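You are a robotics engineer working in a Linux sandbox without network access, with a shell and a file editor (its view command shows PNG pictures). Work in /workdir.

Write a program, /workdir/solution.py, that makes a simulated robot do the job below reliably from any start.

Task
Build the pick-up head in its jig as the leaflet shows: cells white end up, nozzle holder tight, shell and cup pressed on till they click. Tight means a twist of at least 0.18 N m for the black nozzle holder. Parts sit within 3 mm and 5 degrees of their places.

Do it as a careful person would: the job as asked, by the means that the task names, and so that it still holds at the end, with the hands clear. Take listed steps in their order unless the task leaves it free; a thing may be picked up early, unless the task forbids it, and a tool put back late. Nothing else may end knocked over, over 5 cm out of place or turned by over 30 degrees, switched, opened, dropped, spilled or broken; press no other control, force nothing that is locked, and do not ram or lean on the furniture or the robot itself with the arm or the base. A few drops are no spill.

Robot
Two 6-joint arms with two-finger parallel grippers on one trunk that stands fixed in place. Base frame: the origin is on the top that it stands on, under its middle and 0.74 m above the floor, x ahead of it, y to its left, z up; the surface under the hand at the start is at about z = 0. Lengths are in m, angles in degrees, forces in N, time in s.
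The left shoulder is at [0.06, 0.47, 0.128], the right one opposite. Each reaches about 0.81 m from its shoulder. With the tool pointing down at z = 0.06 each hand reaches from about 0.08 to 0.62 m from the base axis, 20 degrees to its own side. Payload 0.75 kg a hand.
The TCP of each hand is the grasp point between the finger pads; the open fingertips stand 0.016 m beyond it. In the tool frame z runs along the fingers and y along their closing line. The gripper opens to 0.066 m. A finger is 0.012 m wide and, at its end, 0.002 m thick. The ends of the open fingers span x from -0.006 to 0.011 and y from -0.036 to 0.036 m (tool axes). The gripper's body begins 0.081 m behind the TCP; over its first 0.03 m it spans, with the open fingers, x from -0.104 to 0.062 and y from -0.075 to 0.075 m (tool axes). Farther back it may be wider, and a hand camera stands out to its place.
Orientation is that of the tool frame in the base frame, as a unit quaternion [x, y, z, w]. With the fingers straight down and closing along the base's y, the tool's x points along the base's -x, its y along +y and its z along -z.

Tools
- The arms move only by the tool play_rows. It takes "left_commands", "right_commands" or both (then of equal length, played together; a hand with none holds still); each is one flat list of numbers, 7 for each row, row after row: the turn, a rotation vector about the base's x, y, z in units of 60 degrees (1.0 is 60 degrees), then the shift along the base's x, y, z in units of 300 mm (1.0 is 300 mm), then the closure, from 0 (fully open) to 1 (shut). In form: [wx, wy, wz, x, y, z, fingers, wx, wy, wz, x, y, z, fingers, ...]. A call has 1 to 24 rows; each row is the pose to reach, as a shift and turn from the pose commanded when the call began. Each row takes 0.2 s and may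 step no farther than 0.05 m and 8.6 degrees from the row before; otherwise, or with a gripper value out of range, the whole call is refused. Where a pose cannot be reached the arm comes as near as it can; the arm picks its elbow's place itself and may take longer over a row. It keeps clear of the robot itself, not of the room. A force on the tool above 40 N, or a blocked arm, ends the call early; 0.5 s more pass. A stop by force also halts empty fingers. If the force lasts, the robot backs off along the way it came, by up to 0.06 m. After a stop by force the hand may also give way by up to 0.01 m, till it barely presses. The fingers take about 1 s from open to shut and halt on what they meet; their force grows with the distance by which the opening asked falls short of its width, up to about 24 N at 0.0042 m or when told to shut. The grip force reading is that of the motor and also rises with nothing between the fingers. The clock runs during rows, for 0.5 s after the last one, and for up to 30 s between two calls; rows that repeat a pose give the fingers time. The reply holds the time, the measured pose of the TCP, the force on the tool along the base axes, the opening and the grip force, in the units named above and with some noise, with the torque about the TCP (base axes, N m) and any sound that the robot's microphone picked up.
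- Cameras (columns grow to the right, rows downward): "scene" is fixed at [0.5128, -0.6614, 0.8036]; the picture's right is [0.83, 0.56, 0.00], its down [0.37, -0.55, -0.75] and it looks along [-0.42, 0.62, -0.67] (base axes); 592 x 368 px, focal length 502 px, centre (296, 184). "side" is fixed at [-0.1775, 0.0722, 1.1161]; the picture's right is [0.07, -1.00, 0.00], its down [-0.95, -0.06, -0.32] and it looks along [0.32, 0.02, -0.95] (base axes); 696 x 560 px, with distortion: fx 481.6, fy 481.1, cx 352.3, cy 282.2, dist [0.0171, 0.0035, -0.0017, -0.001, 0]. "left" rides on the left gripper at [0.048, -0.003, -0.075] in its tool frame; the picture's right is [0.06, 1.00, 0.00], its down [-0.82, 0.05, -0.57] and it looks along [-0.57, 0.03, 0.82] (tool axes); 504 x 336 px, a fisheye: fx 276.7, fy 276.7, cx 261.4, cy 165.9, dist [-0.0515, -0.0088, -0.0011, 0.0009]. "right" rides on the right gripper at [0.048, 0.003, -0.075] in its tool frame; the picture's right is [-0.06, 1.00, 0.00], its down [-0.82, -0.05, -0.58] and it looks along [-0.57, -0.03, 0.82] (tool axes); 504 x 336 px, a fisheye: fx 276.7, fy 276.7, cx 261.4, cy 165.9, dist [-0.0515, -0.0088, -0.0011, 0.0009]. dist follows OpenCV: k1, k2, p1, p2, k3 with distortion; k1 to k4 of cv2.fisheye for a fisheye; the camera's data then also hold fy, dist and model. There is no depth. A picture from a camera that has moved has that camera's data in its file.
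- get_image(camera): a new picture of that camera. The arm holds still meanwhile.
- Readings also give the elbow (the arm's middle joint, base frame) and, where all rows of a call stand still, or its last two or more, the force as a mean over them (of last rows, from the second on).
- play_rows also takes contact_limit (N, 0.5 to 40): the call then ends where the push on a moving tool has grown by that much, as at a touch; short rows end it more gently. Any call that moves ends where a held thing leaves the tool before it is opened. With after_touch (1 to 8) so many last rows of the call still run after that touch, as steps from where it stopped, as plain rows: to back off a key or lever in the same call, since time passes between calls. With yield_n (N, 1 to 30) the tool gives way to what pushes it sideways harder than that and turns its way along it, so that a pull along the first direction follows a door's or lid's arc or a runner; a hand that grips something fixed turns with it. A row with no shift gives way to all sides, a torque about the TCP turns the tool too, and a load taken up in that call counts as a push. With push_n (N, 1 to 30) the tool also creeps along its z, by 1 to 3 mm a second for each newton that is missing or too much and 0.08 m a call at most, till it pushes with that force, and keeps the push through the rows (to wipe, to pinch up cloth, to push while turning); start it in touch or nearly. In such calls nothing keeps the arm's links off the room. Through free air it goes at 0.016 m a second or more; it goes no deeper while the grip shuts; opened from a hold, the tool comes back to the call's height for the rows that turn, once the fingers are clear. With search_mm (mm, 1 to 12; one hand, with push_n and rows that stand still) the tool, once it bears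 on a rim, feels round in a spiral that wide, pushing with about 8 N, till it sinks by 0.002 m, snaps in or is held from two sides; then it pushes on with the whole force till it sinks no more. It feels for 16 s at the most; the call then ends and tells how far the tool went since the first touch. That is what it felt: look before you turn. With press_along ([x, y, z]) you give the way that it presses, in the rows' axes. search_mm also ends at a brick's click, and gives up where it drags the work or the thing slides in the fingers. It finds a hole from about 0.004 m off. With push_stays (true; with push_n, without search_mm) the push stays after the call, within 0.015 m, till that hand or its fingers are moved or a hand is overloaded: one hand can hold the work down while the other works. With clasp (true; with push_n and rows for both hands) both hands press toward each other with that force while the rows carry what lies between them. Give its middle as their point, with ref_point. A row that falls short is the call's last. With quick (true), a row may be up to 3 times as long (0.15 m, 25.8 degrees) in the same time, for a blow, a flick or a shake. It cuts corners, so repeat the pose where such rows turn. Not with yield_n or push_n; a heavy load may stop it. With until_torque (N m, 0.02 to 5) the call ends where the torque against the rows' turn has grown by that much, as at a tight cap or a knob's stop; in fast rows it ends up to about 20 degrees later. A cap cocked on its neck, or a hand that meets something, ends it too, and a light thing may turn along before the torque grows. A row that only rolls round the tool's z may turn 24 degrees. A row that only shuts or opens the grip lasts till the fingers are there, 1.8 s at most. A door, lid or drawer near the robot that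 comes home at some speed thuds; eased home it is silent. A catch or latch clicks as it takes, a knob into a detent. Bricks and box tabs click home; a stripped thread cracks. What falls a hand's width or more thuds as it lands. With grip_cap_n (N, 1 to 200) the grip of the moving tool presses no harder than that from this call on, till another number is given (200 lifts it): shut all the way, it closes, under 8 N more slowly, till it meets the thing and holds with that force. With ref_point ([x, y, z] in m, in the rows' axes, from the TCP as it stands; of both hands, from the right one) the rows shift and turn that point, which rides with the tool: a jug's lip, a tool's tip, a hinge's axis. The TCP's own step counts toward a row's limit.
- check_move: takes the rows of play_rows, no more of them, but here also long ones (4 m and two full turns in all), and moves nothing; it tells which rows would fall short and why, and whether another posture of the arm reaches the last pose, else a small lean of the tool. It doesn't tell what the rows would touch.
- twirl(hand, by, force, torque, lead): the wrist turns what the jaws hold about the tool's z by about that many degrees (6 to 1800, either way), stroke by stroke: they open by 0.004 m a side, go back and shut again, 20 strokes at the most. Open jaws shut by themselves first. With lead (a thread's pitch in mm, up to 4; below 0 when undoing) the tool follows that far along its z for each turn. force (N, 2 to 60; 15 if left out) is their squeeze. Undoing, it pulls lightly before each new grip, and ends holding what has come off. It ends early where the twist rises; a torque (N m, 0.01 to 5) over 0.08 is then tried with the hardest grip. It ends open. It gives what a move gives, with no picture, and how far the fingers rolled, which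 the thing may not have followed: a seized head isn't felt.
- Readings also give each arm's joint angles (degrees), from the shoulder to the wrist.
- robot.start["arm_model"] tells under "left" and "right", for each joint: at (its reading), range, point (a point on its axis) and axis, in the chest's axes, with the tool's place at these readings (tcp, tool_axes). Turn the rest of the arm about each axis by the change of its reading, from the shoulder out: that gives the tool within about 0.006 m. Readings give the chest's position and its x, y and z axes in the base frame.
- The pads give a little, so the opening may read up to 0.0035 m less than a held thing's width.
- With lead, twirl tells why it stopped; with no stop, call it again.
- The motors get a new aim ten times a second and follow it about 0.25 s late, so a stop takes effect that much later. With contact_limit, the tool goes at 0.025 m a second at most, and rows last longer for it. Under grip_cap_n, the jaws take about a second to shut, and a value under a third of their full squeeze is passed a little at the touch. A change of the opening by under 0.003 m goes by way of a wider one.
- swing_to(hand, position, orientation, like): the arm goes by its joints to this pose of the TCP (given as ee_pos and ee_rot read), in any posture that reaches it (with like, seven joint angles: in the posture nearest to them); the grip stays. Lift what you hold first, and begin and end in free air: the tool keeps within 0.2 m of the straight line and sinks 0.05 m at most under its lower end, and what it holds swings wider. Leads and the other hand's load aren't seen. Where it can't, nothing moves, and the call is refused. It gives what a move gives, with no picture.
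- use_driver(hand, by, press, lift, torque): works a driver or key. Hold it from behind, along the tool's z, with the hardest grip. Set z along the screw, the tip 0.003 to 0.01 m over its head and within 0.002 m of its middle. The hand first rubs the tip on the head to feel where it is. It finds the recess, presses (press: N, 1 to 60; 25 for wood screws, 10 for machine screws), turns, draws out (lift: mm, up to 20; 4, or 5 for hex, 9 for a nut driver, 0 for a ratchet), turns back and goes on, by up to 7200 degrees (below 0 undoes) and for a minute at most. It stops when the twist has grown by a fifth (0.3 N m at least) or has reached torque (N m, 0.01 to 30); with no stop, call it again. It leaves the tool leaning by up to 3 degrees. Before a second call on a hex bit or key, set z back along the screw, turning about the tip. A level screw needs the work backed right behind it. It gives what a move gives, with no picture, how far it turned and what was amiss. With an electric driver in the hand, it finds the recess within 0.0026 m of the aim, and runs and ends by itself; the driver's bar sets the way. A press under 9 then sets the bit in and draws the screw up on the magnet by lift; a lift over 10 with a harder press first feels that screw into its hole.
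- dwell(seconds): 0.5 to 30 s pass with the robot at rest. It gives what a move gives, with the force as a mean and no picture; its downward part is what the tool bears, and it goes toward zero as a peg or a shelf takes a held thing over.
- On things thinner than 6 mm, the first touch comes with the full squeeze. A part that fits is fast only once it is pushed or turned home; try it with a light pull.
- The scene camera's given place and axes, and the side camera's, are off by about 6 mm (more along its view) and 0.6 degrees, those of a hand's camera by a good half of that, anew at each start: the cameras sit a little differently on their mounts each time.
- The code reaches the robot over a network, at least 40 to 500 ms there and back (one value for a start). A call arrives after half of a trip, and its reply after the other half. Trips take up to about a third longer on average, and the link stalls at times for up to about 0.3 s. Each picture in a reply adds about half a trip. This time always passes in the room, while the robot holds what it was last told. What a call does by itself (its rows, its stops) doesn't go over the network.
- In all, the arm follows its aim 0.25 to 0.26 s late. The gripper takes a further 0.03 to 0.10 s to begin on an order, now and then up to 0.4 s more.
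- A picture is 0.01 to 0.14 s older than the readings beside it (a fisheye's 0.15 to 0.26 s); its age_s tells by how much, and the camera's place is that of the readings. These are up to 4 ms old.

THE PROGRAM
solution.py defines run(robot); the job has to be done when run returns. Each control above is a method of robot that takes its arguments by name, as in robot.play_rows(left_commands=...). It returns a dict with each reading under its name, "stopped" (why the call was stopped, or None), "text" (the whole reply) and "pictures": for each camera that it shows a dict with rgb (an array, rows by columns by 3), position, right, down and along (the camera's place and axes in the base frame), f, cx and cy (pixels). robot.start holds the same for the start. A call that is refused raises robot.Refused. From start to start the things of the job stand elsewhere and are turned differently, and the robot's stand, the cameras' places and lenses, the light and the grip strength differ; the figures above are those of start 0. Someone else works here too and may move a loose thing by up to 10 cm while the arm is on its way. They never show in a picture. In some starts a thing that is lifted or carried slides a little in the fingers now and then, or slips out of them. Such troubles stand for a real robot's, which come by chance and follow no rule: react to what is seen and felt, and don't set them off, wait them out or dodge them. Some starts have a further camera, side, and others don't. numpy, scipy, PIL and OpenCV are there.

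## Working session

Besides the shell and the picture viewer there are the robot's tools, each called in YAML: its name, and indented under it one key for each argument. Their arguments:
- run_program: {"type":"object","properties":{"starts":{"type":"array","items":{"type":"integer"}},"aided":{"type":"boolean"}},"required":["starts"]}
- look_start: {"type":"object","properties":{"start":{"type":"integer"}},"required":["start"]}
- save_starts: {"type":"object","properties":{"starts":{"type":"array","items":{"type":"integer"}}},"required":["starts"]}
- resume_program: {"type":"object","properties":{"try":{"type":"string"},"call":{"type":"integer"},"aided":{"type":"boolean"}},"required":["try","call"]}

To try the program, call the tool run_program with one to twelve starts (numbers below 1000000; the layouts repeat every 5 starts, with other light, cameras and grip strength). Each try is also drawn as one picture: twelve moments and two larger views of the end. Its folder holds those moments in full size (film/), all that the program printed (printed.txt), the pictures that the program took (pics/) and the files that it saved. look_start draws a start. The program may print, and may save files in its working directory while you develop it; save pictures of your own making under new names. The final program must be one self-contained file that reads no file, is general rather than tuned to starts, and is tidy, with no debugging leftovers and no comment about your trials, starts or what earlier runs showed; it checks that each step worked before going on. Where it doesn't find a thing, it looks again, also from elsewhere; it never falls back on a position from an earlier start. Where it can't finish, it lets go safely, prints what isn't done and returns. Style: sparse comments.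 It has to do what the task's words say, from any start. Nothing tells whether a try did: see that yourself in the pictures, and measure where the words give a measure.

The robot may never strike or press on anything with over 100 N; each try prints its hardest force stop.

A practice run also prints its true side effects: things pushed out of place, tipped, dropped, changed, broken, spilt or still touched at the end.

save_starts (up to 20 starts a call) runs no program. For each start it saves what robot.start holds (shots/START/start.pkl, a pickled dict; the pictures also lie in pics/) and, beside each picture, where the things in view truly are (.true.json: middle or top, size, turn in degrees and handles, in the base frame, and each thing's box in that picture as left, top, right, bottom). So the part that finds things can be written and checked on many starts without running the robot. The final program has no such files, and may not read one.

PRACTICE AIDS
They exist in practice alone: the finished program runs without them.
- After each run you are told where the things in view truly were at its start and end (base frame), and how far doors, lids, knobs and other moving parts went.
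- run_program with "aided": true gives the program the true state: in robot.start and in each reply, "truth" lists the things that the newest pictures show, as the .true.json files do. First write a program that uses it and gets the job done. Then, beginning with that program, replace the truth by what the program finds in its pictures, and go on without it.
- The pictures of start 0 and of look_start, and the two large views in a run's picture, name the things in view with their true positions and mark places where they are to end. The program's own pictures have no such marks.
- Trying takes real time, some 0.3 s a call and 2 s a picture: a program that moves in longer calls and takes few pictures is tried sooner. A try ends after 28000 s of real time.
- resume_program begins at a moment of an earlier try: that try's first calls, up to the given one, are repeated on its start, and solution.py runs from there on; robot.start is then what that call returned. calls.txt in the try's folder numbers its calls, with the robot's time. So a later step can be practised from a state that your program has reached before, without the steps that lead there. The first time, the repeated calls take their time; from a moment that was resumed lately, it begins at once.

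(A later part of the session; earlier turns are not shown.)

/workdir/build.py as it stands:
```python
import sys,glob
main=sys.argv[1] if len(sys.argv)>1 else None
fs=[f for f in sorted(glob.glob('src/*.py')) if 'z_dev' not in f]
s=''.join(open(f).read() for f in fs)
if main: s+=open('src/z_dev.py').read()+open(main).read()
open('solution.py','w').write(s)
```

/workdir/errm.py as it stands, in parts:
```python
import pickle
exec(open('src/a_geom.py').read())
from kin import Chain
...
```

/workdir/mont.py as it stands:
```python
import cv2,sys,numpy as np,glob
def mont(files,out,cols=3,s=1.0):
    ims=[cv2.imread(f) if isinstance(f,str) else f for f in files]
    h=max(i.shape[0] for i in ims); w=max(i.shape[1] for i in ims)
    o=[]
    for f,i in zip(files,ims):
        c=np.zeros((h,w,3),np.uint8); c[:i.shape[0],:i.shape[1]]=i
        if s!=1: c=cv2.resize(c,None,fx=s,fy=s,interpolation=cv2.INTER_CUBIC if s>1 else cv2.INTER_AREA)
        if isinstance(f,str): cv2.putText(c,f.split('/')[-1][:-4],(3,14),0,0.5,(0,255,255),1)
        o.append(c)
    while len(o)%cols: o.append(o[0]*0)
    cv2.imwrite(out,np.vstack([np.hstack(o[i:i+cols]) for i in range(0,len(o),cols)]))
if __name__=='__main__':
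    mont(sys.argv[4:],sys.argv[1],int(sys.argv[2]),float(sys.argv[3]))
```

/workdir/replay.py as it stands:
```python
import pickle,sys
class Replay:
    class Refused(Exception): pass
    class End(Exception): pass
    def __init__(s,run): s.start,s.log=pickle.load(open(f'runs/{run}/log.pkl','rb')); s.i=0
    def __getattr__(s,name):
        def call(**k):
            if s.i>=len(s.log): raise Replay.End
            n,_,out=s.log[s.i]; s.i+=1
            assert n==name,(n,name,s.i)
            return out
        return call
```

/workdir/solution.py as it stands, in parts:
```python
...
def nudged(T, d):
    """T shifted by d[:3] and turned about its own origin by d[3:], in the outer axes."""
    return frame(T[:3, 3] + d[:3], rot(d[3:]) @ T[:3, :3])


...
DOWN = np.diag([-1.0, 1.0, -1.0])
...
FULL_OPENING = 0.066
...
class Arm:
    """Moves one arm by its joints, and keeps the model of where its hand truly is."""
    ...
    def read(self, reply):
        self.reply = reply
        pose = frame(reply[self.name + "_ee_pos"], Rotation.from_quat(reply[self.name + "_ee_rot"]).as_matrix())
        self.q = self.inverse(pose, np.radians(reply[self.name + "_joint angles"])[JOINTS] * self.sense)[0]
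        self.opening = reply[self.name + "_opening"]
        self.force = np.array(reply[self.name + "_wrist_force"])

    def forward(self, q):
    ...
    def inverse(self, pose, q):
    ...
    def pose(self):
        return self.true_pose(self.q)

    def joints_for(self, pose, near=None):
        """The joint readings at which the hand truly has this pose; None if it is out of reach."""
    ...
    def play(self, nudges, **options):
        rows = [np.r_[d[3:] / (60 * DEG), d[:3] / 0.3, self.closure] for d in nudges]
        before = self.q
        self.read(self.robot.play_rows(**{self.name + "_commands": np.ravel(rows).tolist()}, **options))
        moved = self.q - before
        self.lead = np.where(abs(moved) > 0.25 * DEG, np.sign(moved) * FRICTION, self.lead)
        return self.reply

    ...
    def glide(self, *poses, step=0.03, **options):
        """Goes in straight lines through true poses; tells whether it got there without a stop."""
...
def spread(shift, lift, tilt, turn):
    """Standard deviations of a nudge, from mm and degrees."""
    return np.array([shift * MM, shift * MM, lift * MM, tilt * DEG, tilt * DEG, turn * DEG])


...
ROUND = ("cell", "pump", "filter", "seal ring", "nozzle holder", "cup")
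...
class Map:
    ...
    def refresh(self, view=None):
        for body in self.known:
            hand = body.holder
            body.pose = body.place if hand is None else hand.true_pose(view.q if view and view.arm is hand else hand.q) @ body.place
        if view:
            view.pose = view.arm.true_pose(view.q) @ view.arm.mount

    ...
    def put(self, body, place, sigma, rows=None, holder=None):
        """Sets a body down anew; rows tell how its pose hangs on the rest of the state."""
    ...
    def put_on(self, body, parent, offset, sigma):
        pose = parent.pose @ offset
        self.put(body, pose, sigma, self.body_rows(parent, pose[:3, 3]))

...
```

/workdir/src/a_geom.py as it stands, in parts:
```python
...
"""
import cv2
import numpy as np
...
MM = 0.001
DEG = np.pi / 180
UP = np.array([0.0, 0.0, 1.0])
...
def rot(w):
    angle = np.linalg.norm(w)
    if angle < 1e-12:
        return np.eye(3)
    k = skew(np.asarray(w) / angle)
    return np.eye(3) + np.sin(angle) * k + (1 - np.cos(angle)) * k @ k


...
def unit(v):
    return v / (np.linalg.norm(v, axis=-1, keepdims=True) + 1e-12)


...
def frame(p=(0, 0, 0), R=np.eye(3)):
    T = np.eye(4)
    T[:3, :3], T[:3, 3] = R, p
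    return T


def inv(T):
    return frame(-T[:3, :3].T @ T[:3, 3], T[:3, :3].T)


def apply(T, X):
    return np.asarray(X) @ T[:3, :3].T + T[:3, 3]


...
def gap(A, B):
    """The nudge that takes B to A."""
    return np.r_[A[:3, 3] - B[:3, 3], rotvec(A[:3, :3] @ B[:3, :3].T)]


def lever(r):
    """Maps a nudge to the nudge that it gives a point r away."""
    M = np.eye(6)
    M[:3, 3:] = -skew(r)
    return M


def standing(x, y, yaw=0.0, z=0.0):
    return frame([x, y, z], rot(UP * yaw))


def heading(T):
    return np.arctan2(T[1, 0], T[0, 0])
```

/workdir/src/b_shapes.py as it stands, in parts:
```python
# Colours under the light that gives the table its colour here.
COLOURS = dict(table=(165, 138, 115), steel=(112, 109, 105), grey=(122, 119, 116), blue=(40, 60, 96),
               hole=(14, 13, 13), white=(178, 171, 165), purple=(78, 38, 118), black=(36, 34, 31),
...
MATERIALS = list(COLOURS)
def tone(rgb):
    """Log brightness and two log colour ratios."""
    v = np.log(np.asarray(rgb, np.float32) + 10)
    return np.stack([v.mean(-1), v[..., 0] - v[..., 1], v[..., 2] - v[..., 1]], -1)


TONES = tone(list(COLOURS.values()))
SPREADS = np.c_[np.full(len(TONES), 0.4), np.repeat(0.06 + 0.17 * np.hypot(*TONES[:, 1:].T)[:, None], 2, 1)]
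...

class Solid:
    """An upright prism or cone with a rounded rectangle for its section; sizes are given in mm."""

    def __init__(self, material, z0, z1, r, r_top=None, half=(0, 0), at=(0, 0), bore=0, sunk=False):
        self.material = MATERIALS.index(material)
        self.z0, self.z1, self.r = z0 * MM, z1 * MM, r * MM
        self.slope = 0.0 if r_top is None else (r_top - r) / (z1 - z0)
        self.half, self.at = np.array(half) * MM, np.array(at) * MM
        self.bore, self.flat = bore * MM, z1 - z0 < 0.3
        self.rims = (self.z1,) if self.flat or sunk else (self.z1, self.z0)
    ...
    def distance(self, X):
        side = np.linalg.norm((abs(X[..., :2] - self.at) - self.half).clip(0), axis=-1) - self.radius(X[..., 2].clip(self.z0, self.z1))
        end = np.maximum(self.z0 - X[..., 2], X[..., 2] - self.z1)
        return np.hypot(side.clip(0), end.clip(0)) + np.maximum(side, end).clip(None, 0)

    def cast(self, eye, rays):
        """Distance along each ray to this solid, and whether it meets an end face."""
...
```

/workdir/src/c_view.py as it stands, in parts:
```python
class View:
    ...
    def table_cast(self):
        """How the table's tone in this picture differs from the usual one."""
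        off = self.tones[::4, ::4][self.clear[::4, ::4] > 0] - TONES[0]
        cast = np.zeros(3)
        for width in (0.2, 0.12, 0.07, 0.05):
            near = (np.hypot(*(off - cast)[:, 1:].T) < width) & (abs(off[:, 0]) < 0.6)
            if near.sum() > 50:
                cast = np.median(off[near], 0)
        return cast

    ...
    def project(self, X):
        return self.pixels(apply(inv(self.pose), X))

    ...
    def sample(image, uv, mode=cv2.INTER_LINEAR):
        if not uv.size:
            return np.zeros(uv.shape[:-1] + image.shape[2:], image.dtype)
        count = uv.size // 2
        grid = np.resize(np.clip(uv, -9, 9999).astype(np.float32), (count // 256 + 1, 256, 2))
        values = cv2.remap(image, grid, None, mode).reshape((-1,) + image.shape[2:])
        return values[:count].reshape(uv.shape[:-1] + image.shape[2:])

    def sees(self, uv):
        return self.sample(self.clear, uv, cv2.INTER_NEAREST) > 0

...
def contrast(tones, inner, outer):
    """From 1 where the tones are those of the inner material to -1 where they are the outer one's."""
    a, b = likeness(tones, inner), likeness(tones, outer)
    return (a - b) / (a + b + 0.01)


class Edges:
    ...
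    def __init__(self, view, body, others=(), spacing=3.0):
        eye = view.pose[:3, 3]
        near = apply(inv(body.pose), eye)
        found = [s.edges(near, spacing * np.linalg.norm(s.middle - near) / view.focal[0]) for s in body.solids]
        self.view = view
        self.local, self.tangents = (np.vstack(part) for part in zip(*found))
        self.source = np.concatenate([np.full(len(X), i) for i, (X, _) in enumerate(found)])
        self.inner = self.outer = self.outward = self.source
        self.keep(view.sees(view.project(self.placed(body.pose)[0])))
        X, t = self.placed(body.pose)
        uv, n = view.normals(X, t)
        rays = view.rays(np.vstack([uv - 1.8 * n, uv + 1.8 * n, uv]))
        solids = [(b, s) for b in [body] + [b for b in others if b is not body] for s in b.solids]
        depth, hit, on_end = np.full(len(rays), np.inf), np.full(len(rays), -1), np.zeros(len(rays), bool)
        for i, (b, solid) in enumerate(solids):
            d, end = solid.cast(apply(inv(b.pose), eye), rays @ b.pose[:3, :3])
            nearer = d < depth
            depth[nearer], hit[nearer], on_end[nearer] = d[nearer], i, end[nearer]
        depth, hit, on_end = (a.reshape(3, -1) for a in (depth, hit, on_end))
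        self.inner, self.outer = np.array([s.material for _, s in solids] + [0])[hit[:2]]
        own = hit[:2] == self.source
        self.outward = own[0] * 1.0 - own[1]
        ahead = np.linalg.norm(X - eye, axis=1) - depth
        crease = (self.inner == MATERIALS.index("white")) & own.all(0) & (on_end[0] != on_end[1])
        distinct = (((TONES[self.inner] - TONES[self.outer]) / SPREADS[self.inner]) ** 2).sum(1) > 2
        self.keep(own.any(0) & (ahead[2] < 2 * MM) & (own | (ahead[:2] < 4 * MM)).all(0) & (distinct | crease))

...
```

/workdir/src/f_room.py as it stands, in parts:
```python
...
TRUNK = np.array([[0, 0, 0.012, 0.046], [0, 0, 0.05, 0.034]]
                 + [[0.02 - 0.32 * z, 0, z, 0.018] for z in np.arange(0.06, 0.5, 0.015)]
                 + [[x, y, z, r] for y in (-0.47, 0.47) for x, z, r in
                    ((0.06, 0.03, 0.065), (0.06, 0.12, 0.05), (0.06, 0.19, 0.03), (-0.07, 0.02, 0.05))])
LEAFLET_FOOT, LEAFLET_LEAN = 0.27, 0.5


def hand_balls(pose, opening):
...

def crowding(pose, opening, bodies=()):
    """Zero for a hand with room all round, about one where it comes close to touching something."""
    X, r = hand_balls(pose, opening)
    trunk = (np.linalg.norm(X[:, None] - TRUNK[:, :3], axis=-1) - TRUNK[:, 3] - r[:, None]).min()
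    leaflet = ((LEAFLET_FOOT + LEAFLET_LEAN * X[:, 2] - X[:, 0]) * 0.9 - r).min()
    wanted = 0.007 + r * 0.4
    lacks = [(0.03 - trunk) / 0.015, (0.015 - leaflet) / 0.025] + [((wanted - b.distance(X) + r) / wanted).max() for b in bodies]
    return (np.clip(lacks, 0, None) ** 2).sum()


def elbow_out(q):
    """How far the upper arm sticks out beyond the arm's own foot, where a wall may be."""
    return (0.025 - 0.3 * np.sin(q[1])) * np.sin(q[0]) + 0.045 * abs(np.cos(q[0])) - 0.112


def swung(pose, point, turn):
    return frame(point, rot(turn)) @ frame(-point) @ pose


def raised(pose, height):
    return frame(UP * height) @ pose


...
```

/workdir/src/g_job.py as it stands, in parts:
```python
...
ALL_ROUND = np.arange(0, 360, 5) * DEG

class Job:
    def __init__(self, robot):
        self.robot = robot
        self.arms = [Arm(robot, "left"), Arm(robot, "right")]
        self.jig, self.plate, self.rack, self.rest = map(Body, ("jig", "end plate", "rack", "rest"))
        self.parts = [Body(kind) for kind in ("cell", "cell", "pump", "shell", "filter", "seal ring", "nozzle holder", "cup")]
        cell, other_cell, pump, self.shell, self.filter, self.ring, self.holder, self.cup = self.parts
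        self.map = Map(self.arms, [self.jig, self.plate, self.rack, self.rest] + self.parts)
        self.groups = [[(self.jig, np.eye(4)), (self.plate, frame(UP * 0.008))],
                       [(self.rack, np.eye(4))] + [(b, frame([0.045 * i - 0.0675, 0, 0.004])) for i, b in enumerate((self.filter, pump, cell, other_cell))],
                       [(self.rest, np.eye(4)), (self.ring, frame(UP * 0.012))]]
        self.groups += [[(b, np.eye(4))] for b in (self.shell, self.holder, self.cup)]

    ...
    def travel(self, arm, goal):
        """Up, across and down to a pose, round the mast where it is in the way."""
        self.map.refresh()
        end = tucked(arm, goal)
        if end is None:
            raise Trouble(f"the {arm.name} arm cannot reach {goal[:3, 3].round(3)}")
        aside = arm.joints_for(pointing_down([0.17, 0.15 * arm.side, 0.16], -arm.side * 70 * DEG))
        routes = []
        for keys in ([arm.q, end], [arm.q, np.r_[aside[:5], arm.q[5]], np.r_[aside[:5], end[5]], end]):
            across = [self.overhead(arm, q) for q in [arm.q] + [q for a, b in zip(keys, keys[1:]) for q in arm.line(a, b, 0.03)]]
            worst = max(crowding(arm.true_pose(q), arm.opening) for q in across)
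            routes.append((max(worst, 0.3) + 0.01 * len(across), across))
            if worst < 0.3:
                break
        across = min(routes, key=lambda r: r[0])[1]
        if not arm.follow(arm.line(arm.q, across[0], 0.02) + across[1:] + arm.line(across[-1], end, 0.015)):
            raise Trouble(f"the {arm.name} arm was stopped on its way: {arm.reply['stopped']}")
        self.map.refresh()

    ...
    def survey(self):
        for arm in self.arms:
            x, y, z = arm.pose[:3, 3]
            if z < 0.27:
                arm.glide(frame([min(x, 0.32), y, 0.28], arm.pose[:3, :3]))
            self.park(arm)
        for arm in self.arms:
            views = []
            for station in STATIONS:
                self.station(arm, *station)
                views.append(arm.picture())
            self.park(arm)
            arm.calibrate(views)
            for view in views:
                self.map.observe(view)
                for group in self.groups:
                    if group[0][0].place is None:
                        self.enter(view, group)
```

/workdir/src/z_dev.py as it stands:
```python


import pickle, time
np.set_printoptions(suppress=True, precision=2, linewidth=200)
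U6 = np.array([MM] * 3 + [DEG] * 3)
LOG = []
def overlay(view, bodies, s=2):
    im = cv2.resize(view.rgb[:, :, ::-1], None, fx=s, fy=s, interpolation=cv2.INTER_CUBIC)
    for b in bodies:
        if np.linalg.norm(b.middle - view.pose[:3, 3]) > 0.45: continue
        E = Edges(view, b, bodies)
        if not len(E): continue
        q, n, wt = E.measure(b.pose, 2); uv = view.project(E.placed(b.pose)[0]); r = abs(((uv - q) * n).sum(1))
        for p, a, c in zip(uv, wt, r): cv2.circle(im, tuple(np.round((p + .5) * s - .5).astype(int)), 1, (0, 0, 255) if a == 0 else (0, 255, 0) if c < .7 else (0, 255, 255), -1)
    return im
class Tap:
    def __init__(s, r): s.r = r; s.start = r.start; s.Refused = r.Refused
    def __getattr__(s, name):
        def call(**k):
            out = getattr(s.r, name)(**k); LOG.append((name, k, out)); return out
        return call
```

View /workdir/v/a.png

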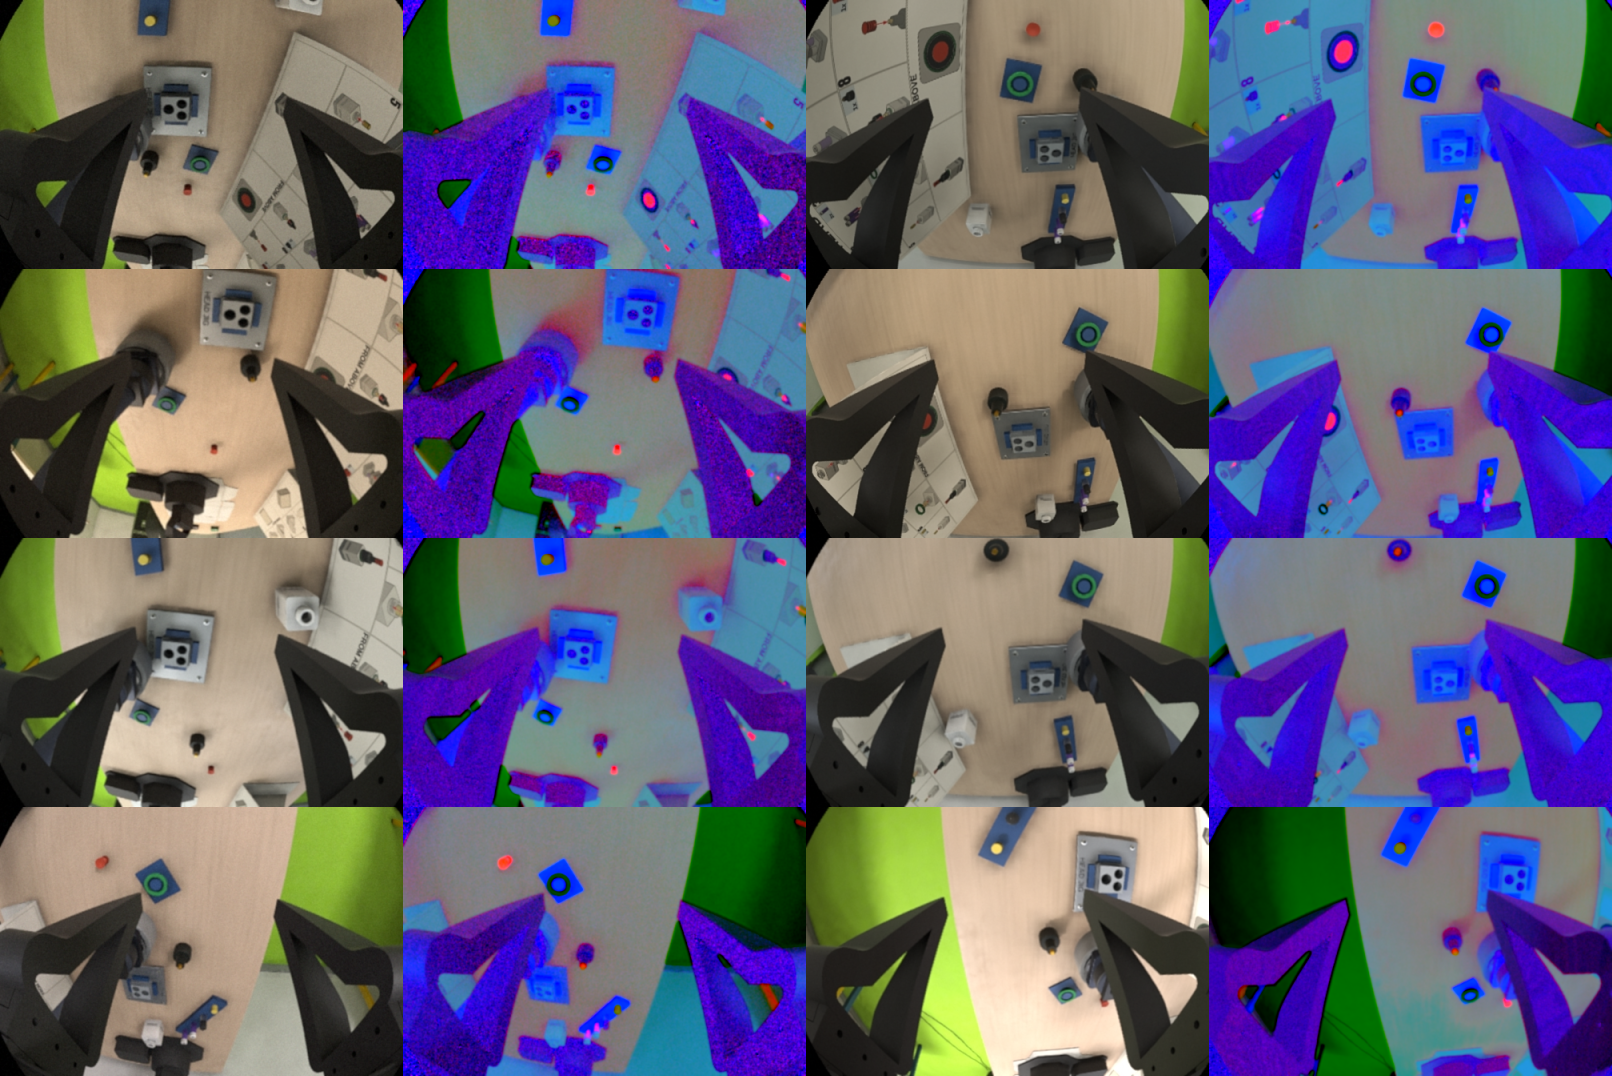

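```bash
cd /workdir; python3 - <<'E'
s=open('src/b_shapes.py').read()
s=s.replace("table=(165, 138, 115)","table=(168, 138, 112)")
s=s.replace('''TONES = tone(list''','''PLAIN_TABLE = tone((165, 138, 115))
TABLE, WHITE = MATERIALS.index("table"), MATERIALS.index("white")
TONES = tone(list''')
s=s.replace('''
class Solid:''','''SPREADS[TABLE] = 0.5, 0.075, 0.075

@@
class Solid:''').replace("0.12\n\nSPREADS[TABLE]","0.12\nSPREADS[TABLE]").replace("\n@@\n","\n\n")
open('src/b_shapes.py','w').write(s)
s=open('src/c_view.py').read()
s=s.replace("- TONES[0]","- PLAIN_TABLE").replace('MATERIALS.index("white")','WHITE')
open('src/c_view.py','w').write(s)
s=open('src/f_room.py').read()
s=s.replace('''LEAFLET_FOOT, LEAFLET_LEAN = 0.27, 0.5
''','')
a=s.index('def crowding'); b=s.index('def elbow_out')
s=s[:a]+'''class Room:
    """What the hands must keep clear of: the robot's trunk and the leaflets that lean at the back of the bench."""

    def __init__(self):
        self.rows = np.arange(-0.34, 0.345, 0.005)
        self.foot = np.full(len(self.rows), 0.24)

    def find_leaflets(self, views, bodies):
        columns = np.arange(0.12, 0.4, 0.005)
        spots = np.stack(np.meshgrid(columns, self.rows, [0.0]), -1)[:, :, 0]
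        votes = sum(contrast(view.sample(view.tones, view.project(spots)), WHITE, TABLE) * in_sight(view, spots, bodies) for view in views)
        paper = cv2.morphologyEx((votes > 0.2).astype(np.uint8), cv2.MORPH_OPEN, np.ones((4, 4)))
        first = np.where(paper.any(1), columns[paper.argmax(1)], columns[-1])
        self.foot = cv2.erode(first[None], np.ones((1, 13)))[0]

    def crowding(self, pose, opening, bodies=()):
        """Zero for a hand with room all round, about one where it comes close to touching something."""
        X, r = hand_balls(pose, opening)
        trunk = (np.linalg.norm(X[:, None] - TRUNK[:, :3], axis=-1) - TRUNK[:, 3] - r[:, None]).min()
        leaflet = ((np.interp(X[:, 1], self.rows, self.foot) + 0.52 * X[:, 2] - X[:, 0]) * 0.89 - r).min()
        wanted = 0.007 + r * 0.4
        lacks = [(0.03 - trunk) / 0.015, (0.02 - leaflet) / 0.015]
        lacks += [((wanted - b.distance(X) + r) / wanted).max() for b in bodies if np.linalg.norm(b.middle - pose[:3, 3]) < 0.17 + b.radius]
        return (np.clip(lacks, 0, None) ** 2).sum()


def in_sight(view, spots, bodies):
    """Which spots a view shows with none of the bodies in front."""
    eye = view.pose[:3, 3]
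    rays = unit(spots - eye).reshape(-1, 3)
    depth = np.min([s.cast(apply(inv(b.pose), eye), rays @ b.pose[:3, :3])[0] for b in bodies for s in b.solids]
                   + [np.full(len(rays), np.inf)], 0)
    return view.sees(view.project(spots)) & np.isinf(depth).reshape(spots.shape[:-1])


'''+s[b:]
open('src/f_room.py','w').write(s)
s=open('src/g_job.py').read()
s=s.replace("max(crowding(","max(self.room.crowding(").replace("        self.robot = robot\n","        self.robot, self.room = robot, Room()\n")
s=s.replace('''        for arm in self.arms:
            views = []''','''        seen = []
        for arm in self.arms:
            views = []''')
s+='''            seen += views
        for view in seen:
            self.map.refresh(view)
        self.room.find_leaflets(seen, self.map.known)

    def others(self, part):
        return [b for b in self.map.known if b is not part and b.holder is None]

    def awkwardness(self, arm, pose, lift, opening, part):
        """The cost of having the hand at a pose and lift above it; infinite where the arm cannot."""
        low = arm.joints_for(pose)
        high = None if low is None else arm.joints_for(raised(pose, lift), low)
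        if high is None or max(elbow_out(low), elbow_out(high)) > 0:
            return np.inf
        strain = (low[5] / (130 * DEG)) ** 4 + (low[3] / (60 * DEG)) ** 2 + max(0, 1.2 - high[2] / (40 * DEG)) * 3
        return 3 * self.room.crowding(pose, opening, self.others(part)) + 0.3 * strain + 0.05 * abs(low[5] - arm.q[5])

    def turns(self, part):
        return ALL_ROUND[::2 if part.kind in ROUND else 18]

    def best_turn(self, arm, part, target, held):
        """The best of the poses about the vertical in which a part, held so, stands at its target: cost and pose."""
        grip = GRIPS[part.kind]
        poses = [swung(target, target[:3, 3], UP * turn) for turn in self.turns(part)]
        return min(((self.awkwardness(arm, T @ inv(held), grip.lift, grip.width + 0.008, part), T) for T in poses), key=lambda c: c[0])

    def plan_grasp(self, arm, part, target=None):
        """The hand's pose for taking a part, in the part's own axes, and its cost."""
        grip, best = GRIPS[part.kind], (np.inf, None)
        for lean in np.array([0, 12, -12, 20, -20, 28, -28, 35, -35]) * DEG:
            cost = (lean / (22 * DEG)) ** 2 + 0.3 * (lean != 0)
            hold = frame(UP * grip.height, rot([0, lean, 0]) @ DOWN) @ frame([-grip.ahead, 0, 0])
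            if cost < best[0] and target is not None:
                cost += self.best_turn(arm, part, target, inv(hold))[0]
            for turn in self.turns(part) if cost < best[0] else []:
                T = standing(0, 0, turn) @ hold
                best = min(best, (cost + self.awkwardness(arm, part.pose @ T, grip.lift, grip.opening, part), T), key=lambda c: c[0])
        return best

    def take_hold(self, arm, part):
        """Enters a part as held: the pads have centred it and set it parallel to themselves."""
        held = inv(arm.pose) @ part.pose
        pivot = apply(held, UP * GRIPS[part.kind].height)
        if part.kind in ROUND:
            axis = held[:3, 2]
            turn = np.cross(axis, unit(axis * [1, 0, 1]))
        else:
            face = held[:3, abs(held[1, :2]).argmax()]
            turn = np.cross(face * np.sign(face[1]), [0, 1, 0])
        held = frame([0, -pivot[1], 0]) @ swung(held, pivot, turn)
        self.map.put(part, held, np.zeros(6), holder=arm)
        arm.load = part
        self.slacken(arm, 1.0, 0.25)

    def slacken(self, arm, along, across):
        """Allows for the held part having slid along the pads, and less for its having moved across them."""
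        part = arm.load
        sigma = np.array([along * MM, across * MM, along * MM, across * 2 * DEG, along * 1.5 * DEG, across * 2 * DEG])
        root = lever(part.place[:3, 3]) * sigma
        self.map.P[np.ix_(part.slot, part.slot)] += root @ root.T
'''
s=s.replace('''

class Job:''','''
# Width between the pads, opening to come with, TCP height on the part and its axis ahead of the TCP, lift to clear, squeeze.
Grip = namedtuple("Grip", "width opening height ahead lift force")
GRIPS = {"cell": Grip(0.014, 0.034, 0.043, 0.0025, 0.032, 200),
         "pump": Grip(0.0155, 0.034, 0.043, 0.002, 0.032, 200),
         "shell": Grip(0.046, 0.066, 0.046, 0.0025, 0.045, 200),
         "filter": Grip(0.014, 0.034, 0.029, 0.004, 0.025, 200),
         "seal ring": Grip(0.036, 0.05, 0.0155, 0.004, 0.02, 2),
         "nozzle holder": Grip(0.032, 0.054, 0.022, 0.0025, 0.05, 200),
         "cup": Grip(0.0145, 0.034, 0.019, 0.004, 0.025, 200)}


class Job:''')
open('src/g_job.py','w').write(s)
s=open('src/a_geom.py').read()
s=s.replace('import cv2','from collections import namedtuple\n\nimport cv2')
open('src/a_geom.py','w').write(s)
s=open('src/z_dev.py').read()
s+='''
OUT = []
def say(*a):
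    OUT.append(' '.join(str(x) for x in a)); open('say.txt', 'w').write('\\n'.join(OUT) + '\\n')
_look = Job.look
def look(self, arm, *a, **k):
    before = arm.pose
    v = _look(self, arm, *a, **k); n = sum(l[0] == 'get_image' for l in LOG)
    cv2.imwrite(f'o{n:03d}.jpg', overlay(v, self.map.known))
    say(f' look{n} c{len(LOG)}', gap(arm.pose, before) / U6, ' '.join(f'{b.kind[:4]}:{m:.2f}' for b, m in v.match.items() if m is not None), '' if not arm.load else f'held {arm.load.place[:3, 3] / MM} {arm.load.place[:2, 2] / DEG}')
    return v
Job.look = look
def tail(r):
    return str(r['stopped']) + ' | ' + ' / '.join(l for l in r['text'].split('\\n') if not l.startswith(('left_', 'right_', 'chest', 't:', 'left joints', 'right joints')))
'''
open('src/z_dev.py','w').write(s)
E
cat > x_cell.py <<'E'
def pick(job, arm, part, target):
    grip = GRIPS[part.kind]
    cost, hold = job.plan_grasp(arm, part, target)
    say('pick', part.kind, arm.name, round(cost, 2), 'lean', np.arccos(-hold[2, 2]) / DEG, 'yaw', heading(part.pose @ hold) / DEG + 180)
    arm.closure = 1 - grip.opening / FULL_OPENING
    job.travel(arm, raised(part.pose @ hold, grip.lift)); job.look(arm)
    arm.glide(raised(part.pose @ hold, grip.lift - .005), part.pose @ hold, step=.008); job.look(arm)
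    say(' at grasp', gap(arm.pose, part.pose @ hold) / U6)
    if np.linalg.norm(gap(arm.pose, part.pose @ hold)[:3]) > .0012:
        arm.glide(part.pose @ hold); say(' at grasp', gap(arm.pose, part.pose @ hold) / U6)
    arm.grip(0, grip.force); say(' grip', arm.opening, arm.reply[arm.name + '_grip_force'], gap(arm.pose, part.pose @ hold) / U6)
    job.take_hold(arm, part); say(' held', part.place[:3, 3] / MM, part.place[:2, 2] / DEG)
    arm.glide(raised(arm.pose, grip.lift), step=.006); say(' lifted', arm.opening, tail(arm.reply)); job.look(arm)

def loop(arm, corr):
    sent = arm.forward(arm.q)[0]
    up = arm.inverse(raised(sent, .012), arm.q)[0]
    w = np.array([1, 0, 0, 1.5, 0, 1.5]) * DEG
    N = [gap(arm.forward(q)[0], sent) for q in (up, up + w, up + w * .5, up, up)] + [np.r_[0, 0, z, 0, 0, 0] for z in (.008, .004, 0, 0)]
    arm.play([n + corr for n in N])

def run(robot):
    job = Job(Tap(robot))
    try:
        job.survey(); say(job.room.foot[::8])
        arm = job.arms[0 if job.jig.pose[1, 3] > 0 else 1]
        holes = [(9.6, 9.5), (9.6, -9.5), (-9.4, 0)]
        for part, h in zip(job.parts[:3], holes):
            off = frame(np.r_[h, 19.2] * MM)
            pick(job, arm, part, job.plate.pose @ off @ frame(-UP * .015))
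            cost, T = job.best_turn(arm, part, job.plate.pose @ off @ frame(-UP * .015), part.place)
            rel = inv(job.plate.pose) @ raised(T, .015)
            goal = lambda z: raised(job.plate.pose @ rel, z) @ inv(part.place)
            err = lambda z: gap(arm.pose @ part.place, raised(job.plate.pose @ rel, z)) / U6
            say('place', cost, 'yaw', heading(goal(0)) / DEG + 180)
            job.travel(arm, goal(.015)); job.slacken(arm, .3, .05); job.look(arm); say(' err', err(.015))
            arm.glide(goal(.012), goal(.003), step=.004); job.look(arm); say(' err', err(.003))
            for k in range(5):
                loop(arm, gap(goal(.002), arm.pose) * (k > 0)); say(' loop', err(.002))
                if k in (1, 3): job.look(arm); say(' err', err(.002))
            loop(arm, gap(goal(-.002), arm.pose)); say(' enter', err(0), arm.force)
            for k in range(6):
                arm.play([[0, 0, -.002, 0, 0, 0], [0, 0, -.004, 0, 0, 0], [0, 0, -.004, 0, 0, 0], [0, 0, -.004, 0, 0, 0]]); say(' down', err(0), arm.force, tail(arm.reply))
            job.look(arm)
            arm.grip(GRIPS[part.kind].width + .008); say(' open', err(0), tail(arm.reply))
            arm.load = None
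            job.map.put_on(part, job.plate, off @ frame(-UP * .015), spread(.4, 4, .7, .1))
            arm.glide(raised(arm.pose, .035), step=.008); job.look(arm)
            say(' result', gap(part.pose, job.plate.pose @ off) / U6)
    finally: pickle.dump((robot.start, LOG), open('log.pkl', 'wb'))
E
python3 build.py x_cell.py; cat > t2.py <<'E'
import solution as S, sys, os, time
from replay import Replay
r=Replay(sys.argv[1]); os.makedirs('/tmp/rp',exist_ok=True); os.chdir('/tmp/rp'); t=time.time()
try: S.run(r)
except Replay.End: print('end')
print(time.time()-t); print('\n'.join(S.OUT))
E
for r in 009_start1 009_start2 009_start3; do python3 t2.py $r; done
```

```text
end
5.549095392227173
[0.4  0.4  0.21 0.21 0.21 0.23 0.23 0.23 0.23 0.24 0.25 0.25 0.26 0.27 0.4  0.4  0.4  0.4 ]
pick cell left 0.6 lean 11.999999999999986 yaw 266.4485388296805
end
5.244096279144287
[0.4  0.4  0.4  0.4  0.4  0.4  0.29 0.29 0.29 0.29 0.3  0.3  0.3  0.3  0.3  0.3  0.3  0.31]
pick cell left 1.14 lean 19.999999999999993 yaw 242.16333816371676
end
4.381632566452026
[0.4  0.4  0.4  0.4  0.4  0.4  0.4  0.31 0.31 0.31 0.35 0.31 0.31 0.32 0.31 0.31 0.31 0.31]
pick cell left 0.6 lean 11.999999999999986 yaw 251.59960282441398
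```

run_program:
  starts: [0]

```text
start 0: the program crashed; ended at 95 s after 51 calls; force stops 0; side effects: ph cell1 is still touched; picture: runs/010_start0/film.png
truly, at the start (base frame, m): purple cell middle [0.015, 0.256, 0.029], turned 103.0 degrees; purple cell middle [0.026, 0.212, 0.029], turned 103.0 degrees; small air pump middle [0.036, 0.168, 0.03], turned 103.0 degrees; yellow filter middle [0.046, 0.124, 0.016], turned 103.0 degrees; green seal ring middle [0.171, -0.023, 0.015], turned 82.0 degrees; white shell middle [0.164, 0.212, 0.035], turned -95.0 degrees; black nozzle holder middle [0.117, -0.131, 0.026], turned 128.0 degrees; red suction cup middle [0.211, -0.146, 0.009], turned 115.0 degrees; leaflet middle [0.439, -0.53, 0.133], turned -90.0 degrees; white sample box right lid wing middle [0.201, -0.499, 0.002], turned to 0.0 degrees (shut 90.0, open 0.0); white sample box right back ear middle [0.212, -0.6, 0.002], turned to 0.0 degrees (shut 90.0, open 0.0); white sample box right side middle [0.212, -0.702, 0.002], turned to -0.0 degrees (shut 90.0, open 0.0); white sample box lid middle [0.1, -0.502, 0.002], turned to -0.0 degrees (shut 90.0, open 0.0); white sample box lid flap middle [0.1, -0.41, 0.002], turned to 0.0 degrees (shut 90.0, open 0.0); white sample box back wall middle [0.1, -0.599, 0.002], turned to -0.0 degrees (shut 90.0, open 0.0); grey end plate middle [0.14, 0.09, 0.018], turned -90.0 degrees
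truly, at the end (base frame, m): purple cell middle [0.015, 0.258, 0.029], turned 103.0 degrees; purple cell middle [0.151, 0.1, 0.053], turned 124.0 degrees; small air pump middle [0.035, 0.171, 0.03], turned 103.0 degrees; yellow filter middle [0.046, 0.127, 0.016], turned 103.0 degrees; green seal ring middle [0.171, -0.023, 0.015], turned 82.0 degrees; white shell middle [0.164, 0.212, 0.035], turned -95.0 degrees; black nozzle holder middle [0.117, -0.131, 0.026], turned 128.0 degrees; red suction cup middle [0.211, -0.146, 0.009], turned 115.0 degrees; grey end plate middle [0.14, 0.09, 0.018], turned -90.0 degrees; seal rest middle [0.171, -0.023, 0.008], turned -98.0 degrees; parts block middle [0.03, 0.192, 0.007], turned -77.0 degrees; leaflet middle [0.439, -0.53, 0.133], turned -90.0 degrees; leaflet middle [0.425, -0.046, 0.133], turned -83.0 degrees; white sample box right lid wing middle [0.201, -0.499, 0.002], turned to 0.0 degrees (shut 90.0, open 0.0); white sample box lid flap middle [0.1, -0.41, 0.002], turned to 0.0 degrees (shut 90.0, open 0.0); white sample box lid middle [0.1, -0.502, 0.002], turned to -0.0 degrees (shut 90.0, open 0.0)
truly, parts that move: white sample box right lid wing turns from 90 (shut) to 0 (open) degrees: 0 at the start, 0 to 0 on the way, 0 at the end; white sample box right back ear turns from 90 (shut) to 0 (open) degrees: 0 at the start, 0 to 0 on the way, 0 at the end; white sample box right side turns from 90 (shut) to 0 (open) degrees: -0 at the start, -0 to -0 on the way, -0 at the end; white sample box lid turns from 90 (shut) to 0 (open) degrees: -0 at the start, -0 to -0 on the way, -0 at the end; white sample box lid flap turns from 90 (shut) to 0 (open) degrees: 0 at the start, 0 to 0 on the way, 0 at the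 end; white sample box back wall turns from 90 (shut) to 0 (open) degrees: -0 at the start, -0 to -0 on the way, -0 at the end; white sample box left back ear turns from 90 (shut) to 0 (open) degrees: 0 at the start, 0 to 0 on the way, 0 at the end
Traceback (most recent call last):
  File "solution.py", line 1109, in run
    arm.play([[0, 0, -.002, 0, 0, 0], [0, 0, -.004, 0, 0, 0], [0, 0, -.004, 0, 0, 0], [0, 0, -.004, 0, 0, 0]]); say(' down', err(0), arm.force, tail(arm.reply))
    ~~~~~~~~^^^^^^^^^^^^^^^^^^^^^^^^^^^^^^^^^^^^^^^^^^^^^^^^^^^^^^^^^^^^^^^^^^^^^^^^^^^^^^^^^^^^^^^^^^^^^^^^^^
  File "solution.py", line 450, in play
    rows = [np.r_[d[3:] / (60 * DEG), d[:3] / 0.3, self.closure] for d in nudges]
                  ~~~~~~^~~~~~~~~~~~
TypeError: unsupported operand type(s) for /: 'list' and 'float'
```

```bash
cd /workdir; cat runs/010_start0/say.txt
```

```text
[0.4  0.4  0.37 0.36 0.36 0.35 0.35 0.34 0.34 0.33 0.33 0.33 0.32 0.32 0.4  0.4  0.4  0.4 ]
pick cell left 0.01 lean 0.0 yaw 252.83574209791772
 look11 c33 [-0.54  0.84  0.59 -0.02  0.02 -0.28] rack:0.97 jig:0.87 shel:0.67 cell:0.85 cell:0.81 pump:0.64 filt:0.09 
 look12 c35 [-0.16  0.07 -0.   -0.02 -0.03  0.12] rack:0.93 shel:0.61 cell:0.81 cell:0.70 pump:0.80 
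 at grasp [-0.23  1.23 -2.12  0.54  0.16 -0.07]
 at grasp [-0.75  1.1  -0.08  0.05  0.1   0.02]
 grip 0.0132 24.0 [-0.84  0.73  0.64 -0.2   0.06 -0.08]
 held [ 2.21 -0.   43.63] [-0.21  0.  ]
 lifted 0.0132 None | 
 look13 c39 [ 0.1  -0.08  0.2   0.05 -0.04  0.03] cell:0.76 rack:0.92 jig:0.87 shel:0.76 cell:0.00 held [ 2.21  0.12 43.66] [ 0.34 -0.04]
place 0.00442616638844911 yaw 269.50608070382657
 look14 c41 [-1.2  -1.52 -1.26 -0.    0.04  0.18] cell:0.68 jig:0.81 rack:0.74 end :0.96 rest:1.00 seal:0.79 nozz:1.00 filt:0.97 held [ 2.22  0.11 43.7 ] [ 0.36 -0.04]
 err [-3.1  -2.15 -4.72  0.51  0.64  0.7 ]
 look15 c43 [-0.46 -0.24  0.26 -0.07 -0.05 -0.03] cell:0.39 jig:0.81 rack:0.94 end :0.85 rest:0.99 seal:0.85 nozz:1.00 filt:0.94 held [ 2.22  0.11 43.7 ] [ 0.36 -0.04]
 err [-2.04  0.87 -3.57 -0.13  0.25 -0.46]
 loop [-3.56  1.47 -3.    0.12  0.33 -0.55]
 loop [-0.11  1.4  -3.87  0.29  0.02  0.1 ]
 look16 c46 [ 0.16 -0.1   0.15 -0.01  0.06  0.03] cell:0.00 jig:0.85 rack:0.94 end :0.83 rest:0.99 seal:0.86 nozz:1.00 filt:0.94 held [ 2.22  0.11 43.7 ] [ 0.36 -0.04]
 err [ 0.08  1.26 -3.7   0.3   0.08  0.12]
 loop [ 0.76  1.55 -3.    0.45  0.24  0.27]
 loop [-0.41 -0.08 -1.47  0.05  0.01  0.11]
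 look17 c49 [ 0.26  0.16  0.03  0.03  0.01 -0.05] cell:0.00 jig:0.77 rack:0.99 end :0.93 rest:0.97 seal:0.84 nozz:1.00 filt:0.91 held [ 2.22  0.11 43.7 ] [ 0.36 -0.04]
 err [-0.17  0.06 -1.43  0.06  0.08  0.04]
 loop [-0.57  0.24  0.53  0.38  0.09 -0.15]
 enter [ 1.72 -1.34  0.1  -0.51 -0.34 -0.01] [-0.3 -1.2  2.1]
```

```bash
cd /workdir; cat > t3.py <<'E'
import solution as S, numpy as np, pickle, sys
from solution import *
st,L=pickle.load(open(f'runs/{sys.argv[1]}/log.pkl','rb')); h=sys.argv[2]
class F: start=st
a=Arm(F,h); T=a.forward(a.q)[0]; qc=a.q
for i,(n,k,o) in enumerate(L):
    if n!='play_rows' or h+'_commands' not in k: continue
    R=np.reshape(k[h+'_commands'],(-1,7)); Q=[qc]
    for r in R: Q.append(a.inverse(nudged(T,np.r_[r[3:6]*.3,r[:3]*60*DEG]),Q[-1])[0])
    T=nudged(T,np.r_[r[3:6]*.3,r[:3]*60*DEG]); q0=a.q; a.read(o); D=np.diff(Q,axis=0)/DEG
    last=np.array([next((d for d in D[::-1,j] if abs(d)>.02),0) for j in range(6)])
    qc=Q[-1]; print(i+1,len(R),'moved',((a.q-q0)/DEG).round(1),'laststep',last.round(1),'lead',(qc-a.q)/DEG)
E
python3 t3.py 010_start0 left; python3 mont.py v/a.png 2 .9 runs/010_start0/o01{2,3,5,7}.jpg
```

```text
1 2 moved [-0.   0.8 -4.2  0.1  4.2 -0. ] laststep [ 0.   1.3 -4.9  0.   4.4  0. ] lead [ 0.01  0.47 -0.74 -0.05  0.18  0.  ]
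2 8 moved [  2.6  -6.4   4.1   0.5   0.3 -27.4] laststep [ 0.6 -1.2  0.9  0.   0.  -5.4] lead [ 0.2  -0.65  0.51 -0.32 -0.06  0.01]
5 21 moved [  28.7    6.6    1.3   -0.4   -5.1 -100.6] laststep [ 1.3 -2.3  1.7  0.  -2.2 -5.5] lead [ 0.52 -1.41  1.28 -0.44 -1.67  0.17]
6 5 moved [  4.1   0.8   0.4   0.2  -3.9 -16.9] laststep [ 1.1 -2.2  1.7  0.1 -2.3 -5.7] lead [ 0.57 -1.52  1.44 -0.32 -1.61  0.17]
8 21 moved [ 22.8  -0.5   3.1  -0.6  18.4 108.6] laststep [ 1.5 -2.6  0.8  0.4 -1.2  6. ] lead [ 0.73 -0.44  0.73 -0.2  -0.43  0.5 ]
9 3 moved [1.8 1.2 0.2 0.  1.2 6.3] laststep [1.4 1.8 0.1 0.2 1.5 5.9] lead [ 0.39  0.2   0.58 -0.08 -0.14  0.16]
11 6 moved [ -2.9  -1.1  -2.2   0.2 -13.7  -2.4] laststep [-0.8 -0.5 -0.4  0.1 -4.9 -0.8] lead [ 0.13 -0.49 -0.39 -0.31 -0.43  0.26]
13 6 moved [ 1.6 10.6 -9.5  0.  -6.1  1.4] laststep [ 0.3  3.1 -3.4  0.  -1.7  0.2] lead [-0.1  -0.15 -0.61 -0.37  0.04 -0.07]
15 6 moved [  0.7  17.9 -22.9  -0.    5.3   0.2] laststep [ 0.2  5.7 -8.4  0.   2.3  0.1] lead [ 0.43 -0.2  -0.31 -0.35 -0.06  0.27]
17 15 moved [-56.4 -35.9  30.5   0.    3.9   3.6] laststep [-7.  -0.2 -1.3 -0.   1.3 -2. ] lead [ 0.5   0.11 -0.69 -0.38 -0.05  0.66]
31 21 moved [ 74.7  13.   27.4  -3.9 -36.8  -4.3] laststep [ 4.1  1.1  2.  -0.4 -2.4  0. ] lead [ 0.63  0.85 -0.12 -0.54 -0.16  0.75]
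32 2 moved [ 0.5  1.1  1.2 -0.1 -2.2  0.6] laststep [ 0.3  1.2  1.2  0.3 -2.4  0.3] lead [ 0.49  0.94 -0.05 -0.15 -0.36  0.53]
34 6 moved [-0.6  4.5  2.7  0.5 -6.9 -0.6] laststep [-0.5  0.9  0.6  0.3 -1.5 -0.3] lead [ 0.54  0.84  0.06 -0.43 -0.54  0.93]
36 2 moved [ 0.2 -0.5  0.1 -0.1 -0.1  0.4] laststep [ 0.  -1.6  0.  -0.3  0.   0.1] lead [ 0.35 -0.17 -0.04 -0.58 -0.5   0.64]
37 3 moved [ 0.1 -0.2  0.  -0.1 -0.1  0. ] laststep [0 0 0 0 0 0] lead [ 0.29  0.01 -0.07 -0.49 -0.41  0.62]
38 7 moved [-0.2 -4.  -2.8  0.1  7.1 -0.2] laststep [ 0.  -0.6 -0.6  0.   1.2  0. ] lead [ 0.5  -0.12 -0.93 -0.55  0.22  0.82]
40 14 moved [-20.3  22.  -28.4   0.5   7.   -3.2] laststep [-2.4  0.9  1.2  0.4 -2.1  0.6] lead [ 0.15  0.28  0.43 -0.45 -0.62  0.04]
42 5 moved [-0.2 -0.   2.4 -0.2 -3.  -1.2] laststep [ 0.   0.3  0.3 -0.4 -0.5 -0.4] lead [ 0.31  1.22  0.38 -0.66 -0.43  0.83]
44 9 moved [ 0.2  0.1 -0.   0.   0.2  0.1] laststep [-0.5  0.4  0.3 -0.  -0.7  0.1] lead [ 0.13  1.15  0.38 -0.69 -0.63  0.75]
45 9 moved [-0.3  0.3 -0.2 -0.4  0.   0.5] laststep [-0.5  0.4  0.3 -0.  -0.7  0.1] lead [ 0.11  0.84 -0.01 -0.59 -0.19  0.57]
47 9 moved [-0.2  0.1 -0.2  0.1  0.4 -0.1] laststep [-0.5  0.4  0.3 -0.  -0.7  0.1] lead [ 0.36  0.42 -0.06 -0.72 -0.22  0.58]
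48 9 moved [ 0.3 -0.2 -0.  -0.1 -0.2  0.2] laststep [-0.5  0.3  0.3 -0.  -0.7  0.1] lead [ 0.3   0.24 -0.12 -0.73 -0.03  0.43]
50 9 moved [ 0.1  0.  -0.4 -0.1  0.7 -0.1] laststep [-0.5  0.3  0.4 -0.  -0.7  0.1] lead [ 0.23  0.06  0.25 -0.72 -0.6   0.5 ]
51 9 moved [-0.1 -0.1  0.7 -0.2 -1.5  0.1] laststep [-0.5  0.4  0.3 -0.  -0.7  0.1] lead [ 0.3   0.39  0.22 -0.54 -0.31  0.59]
```

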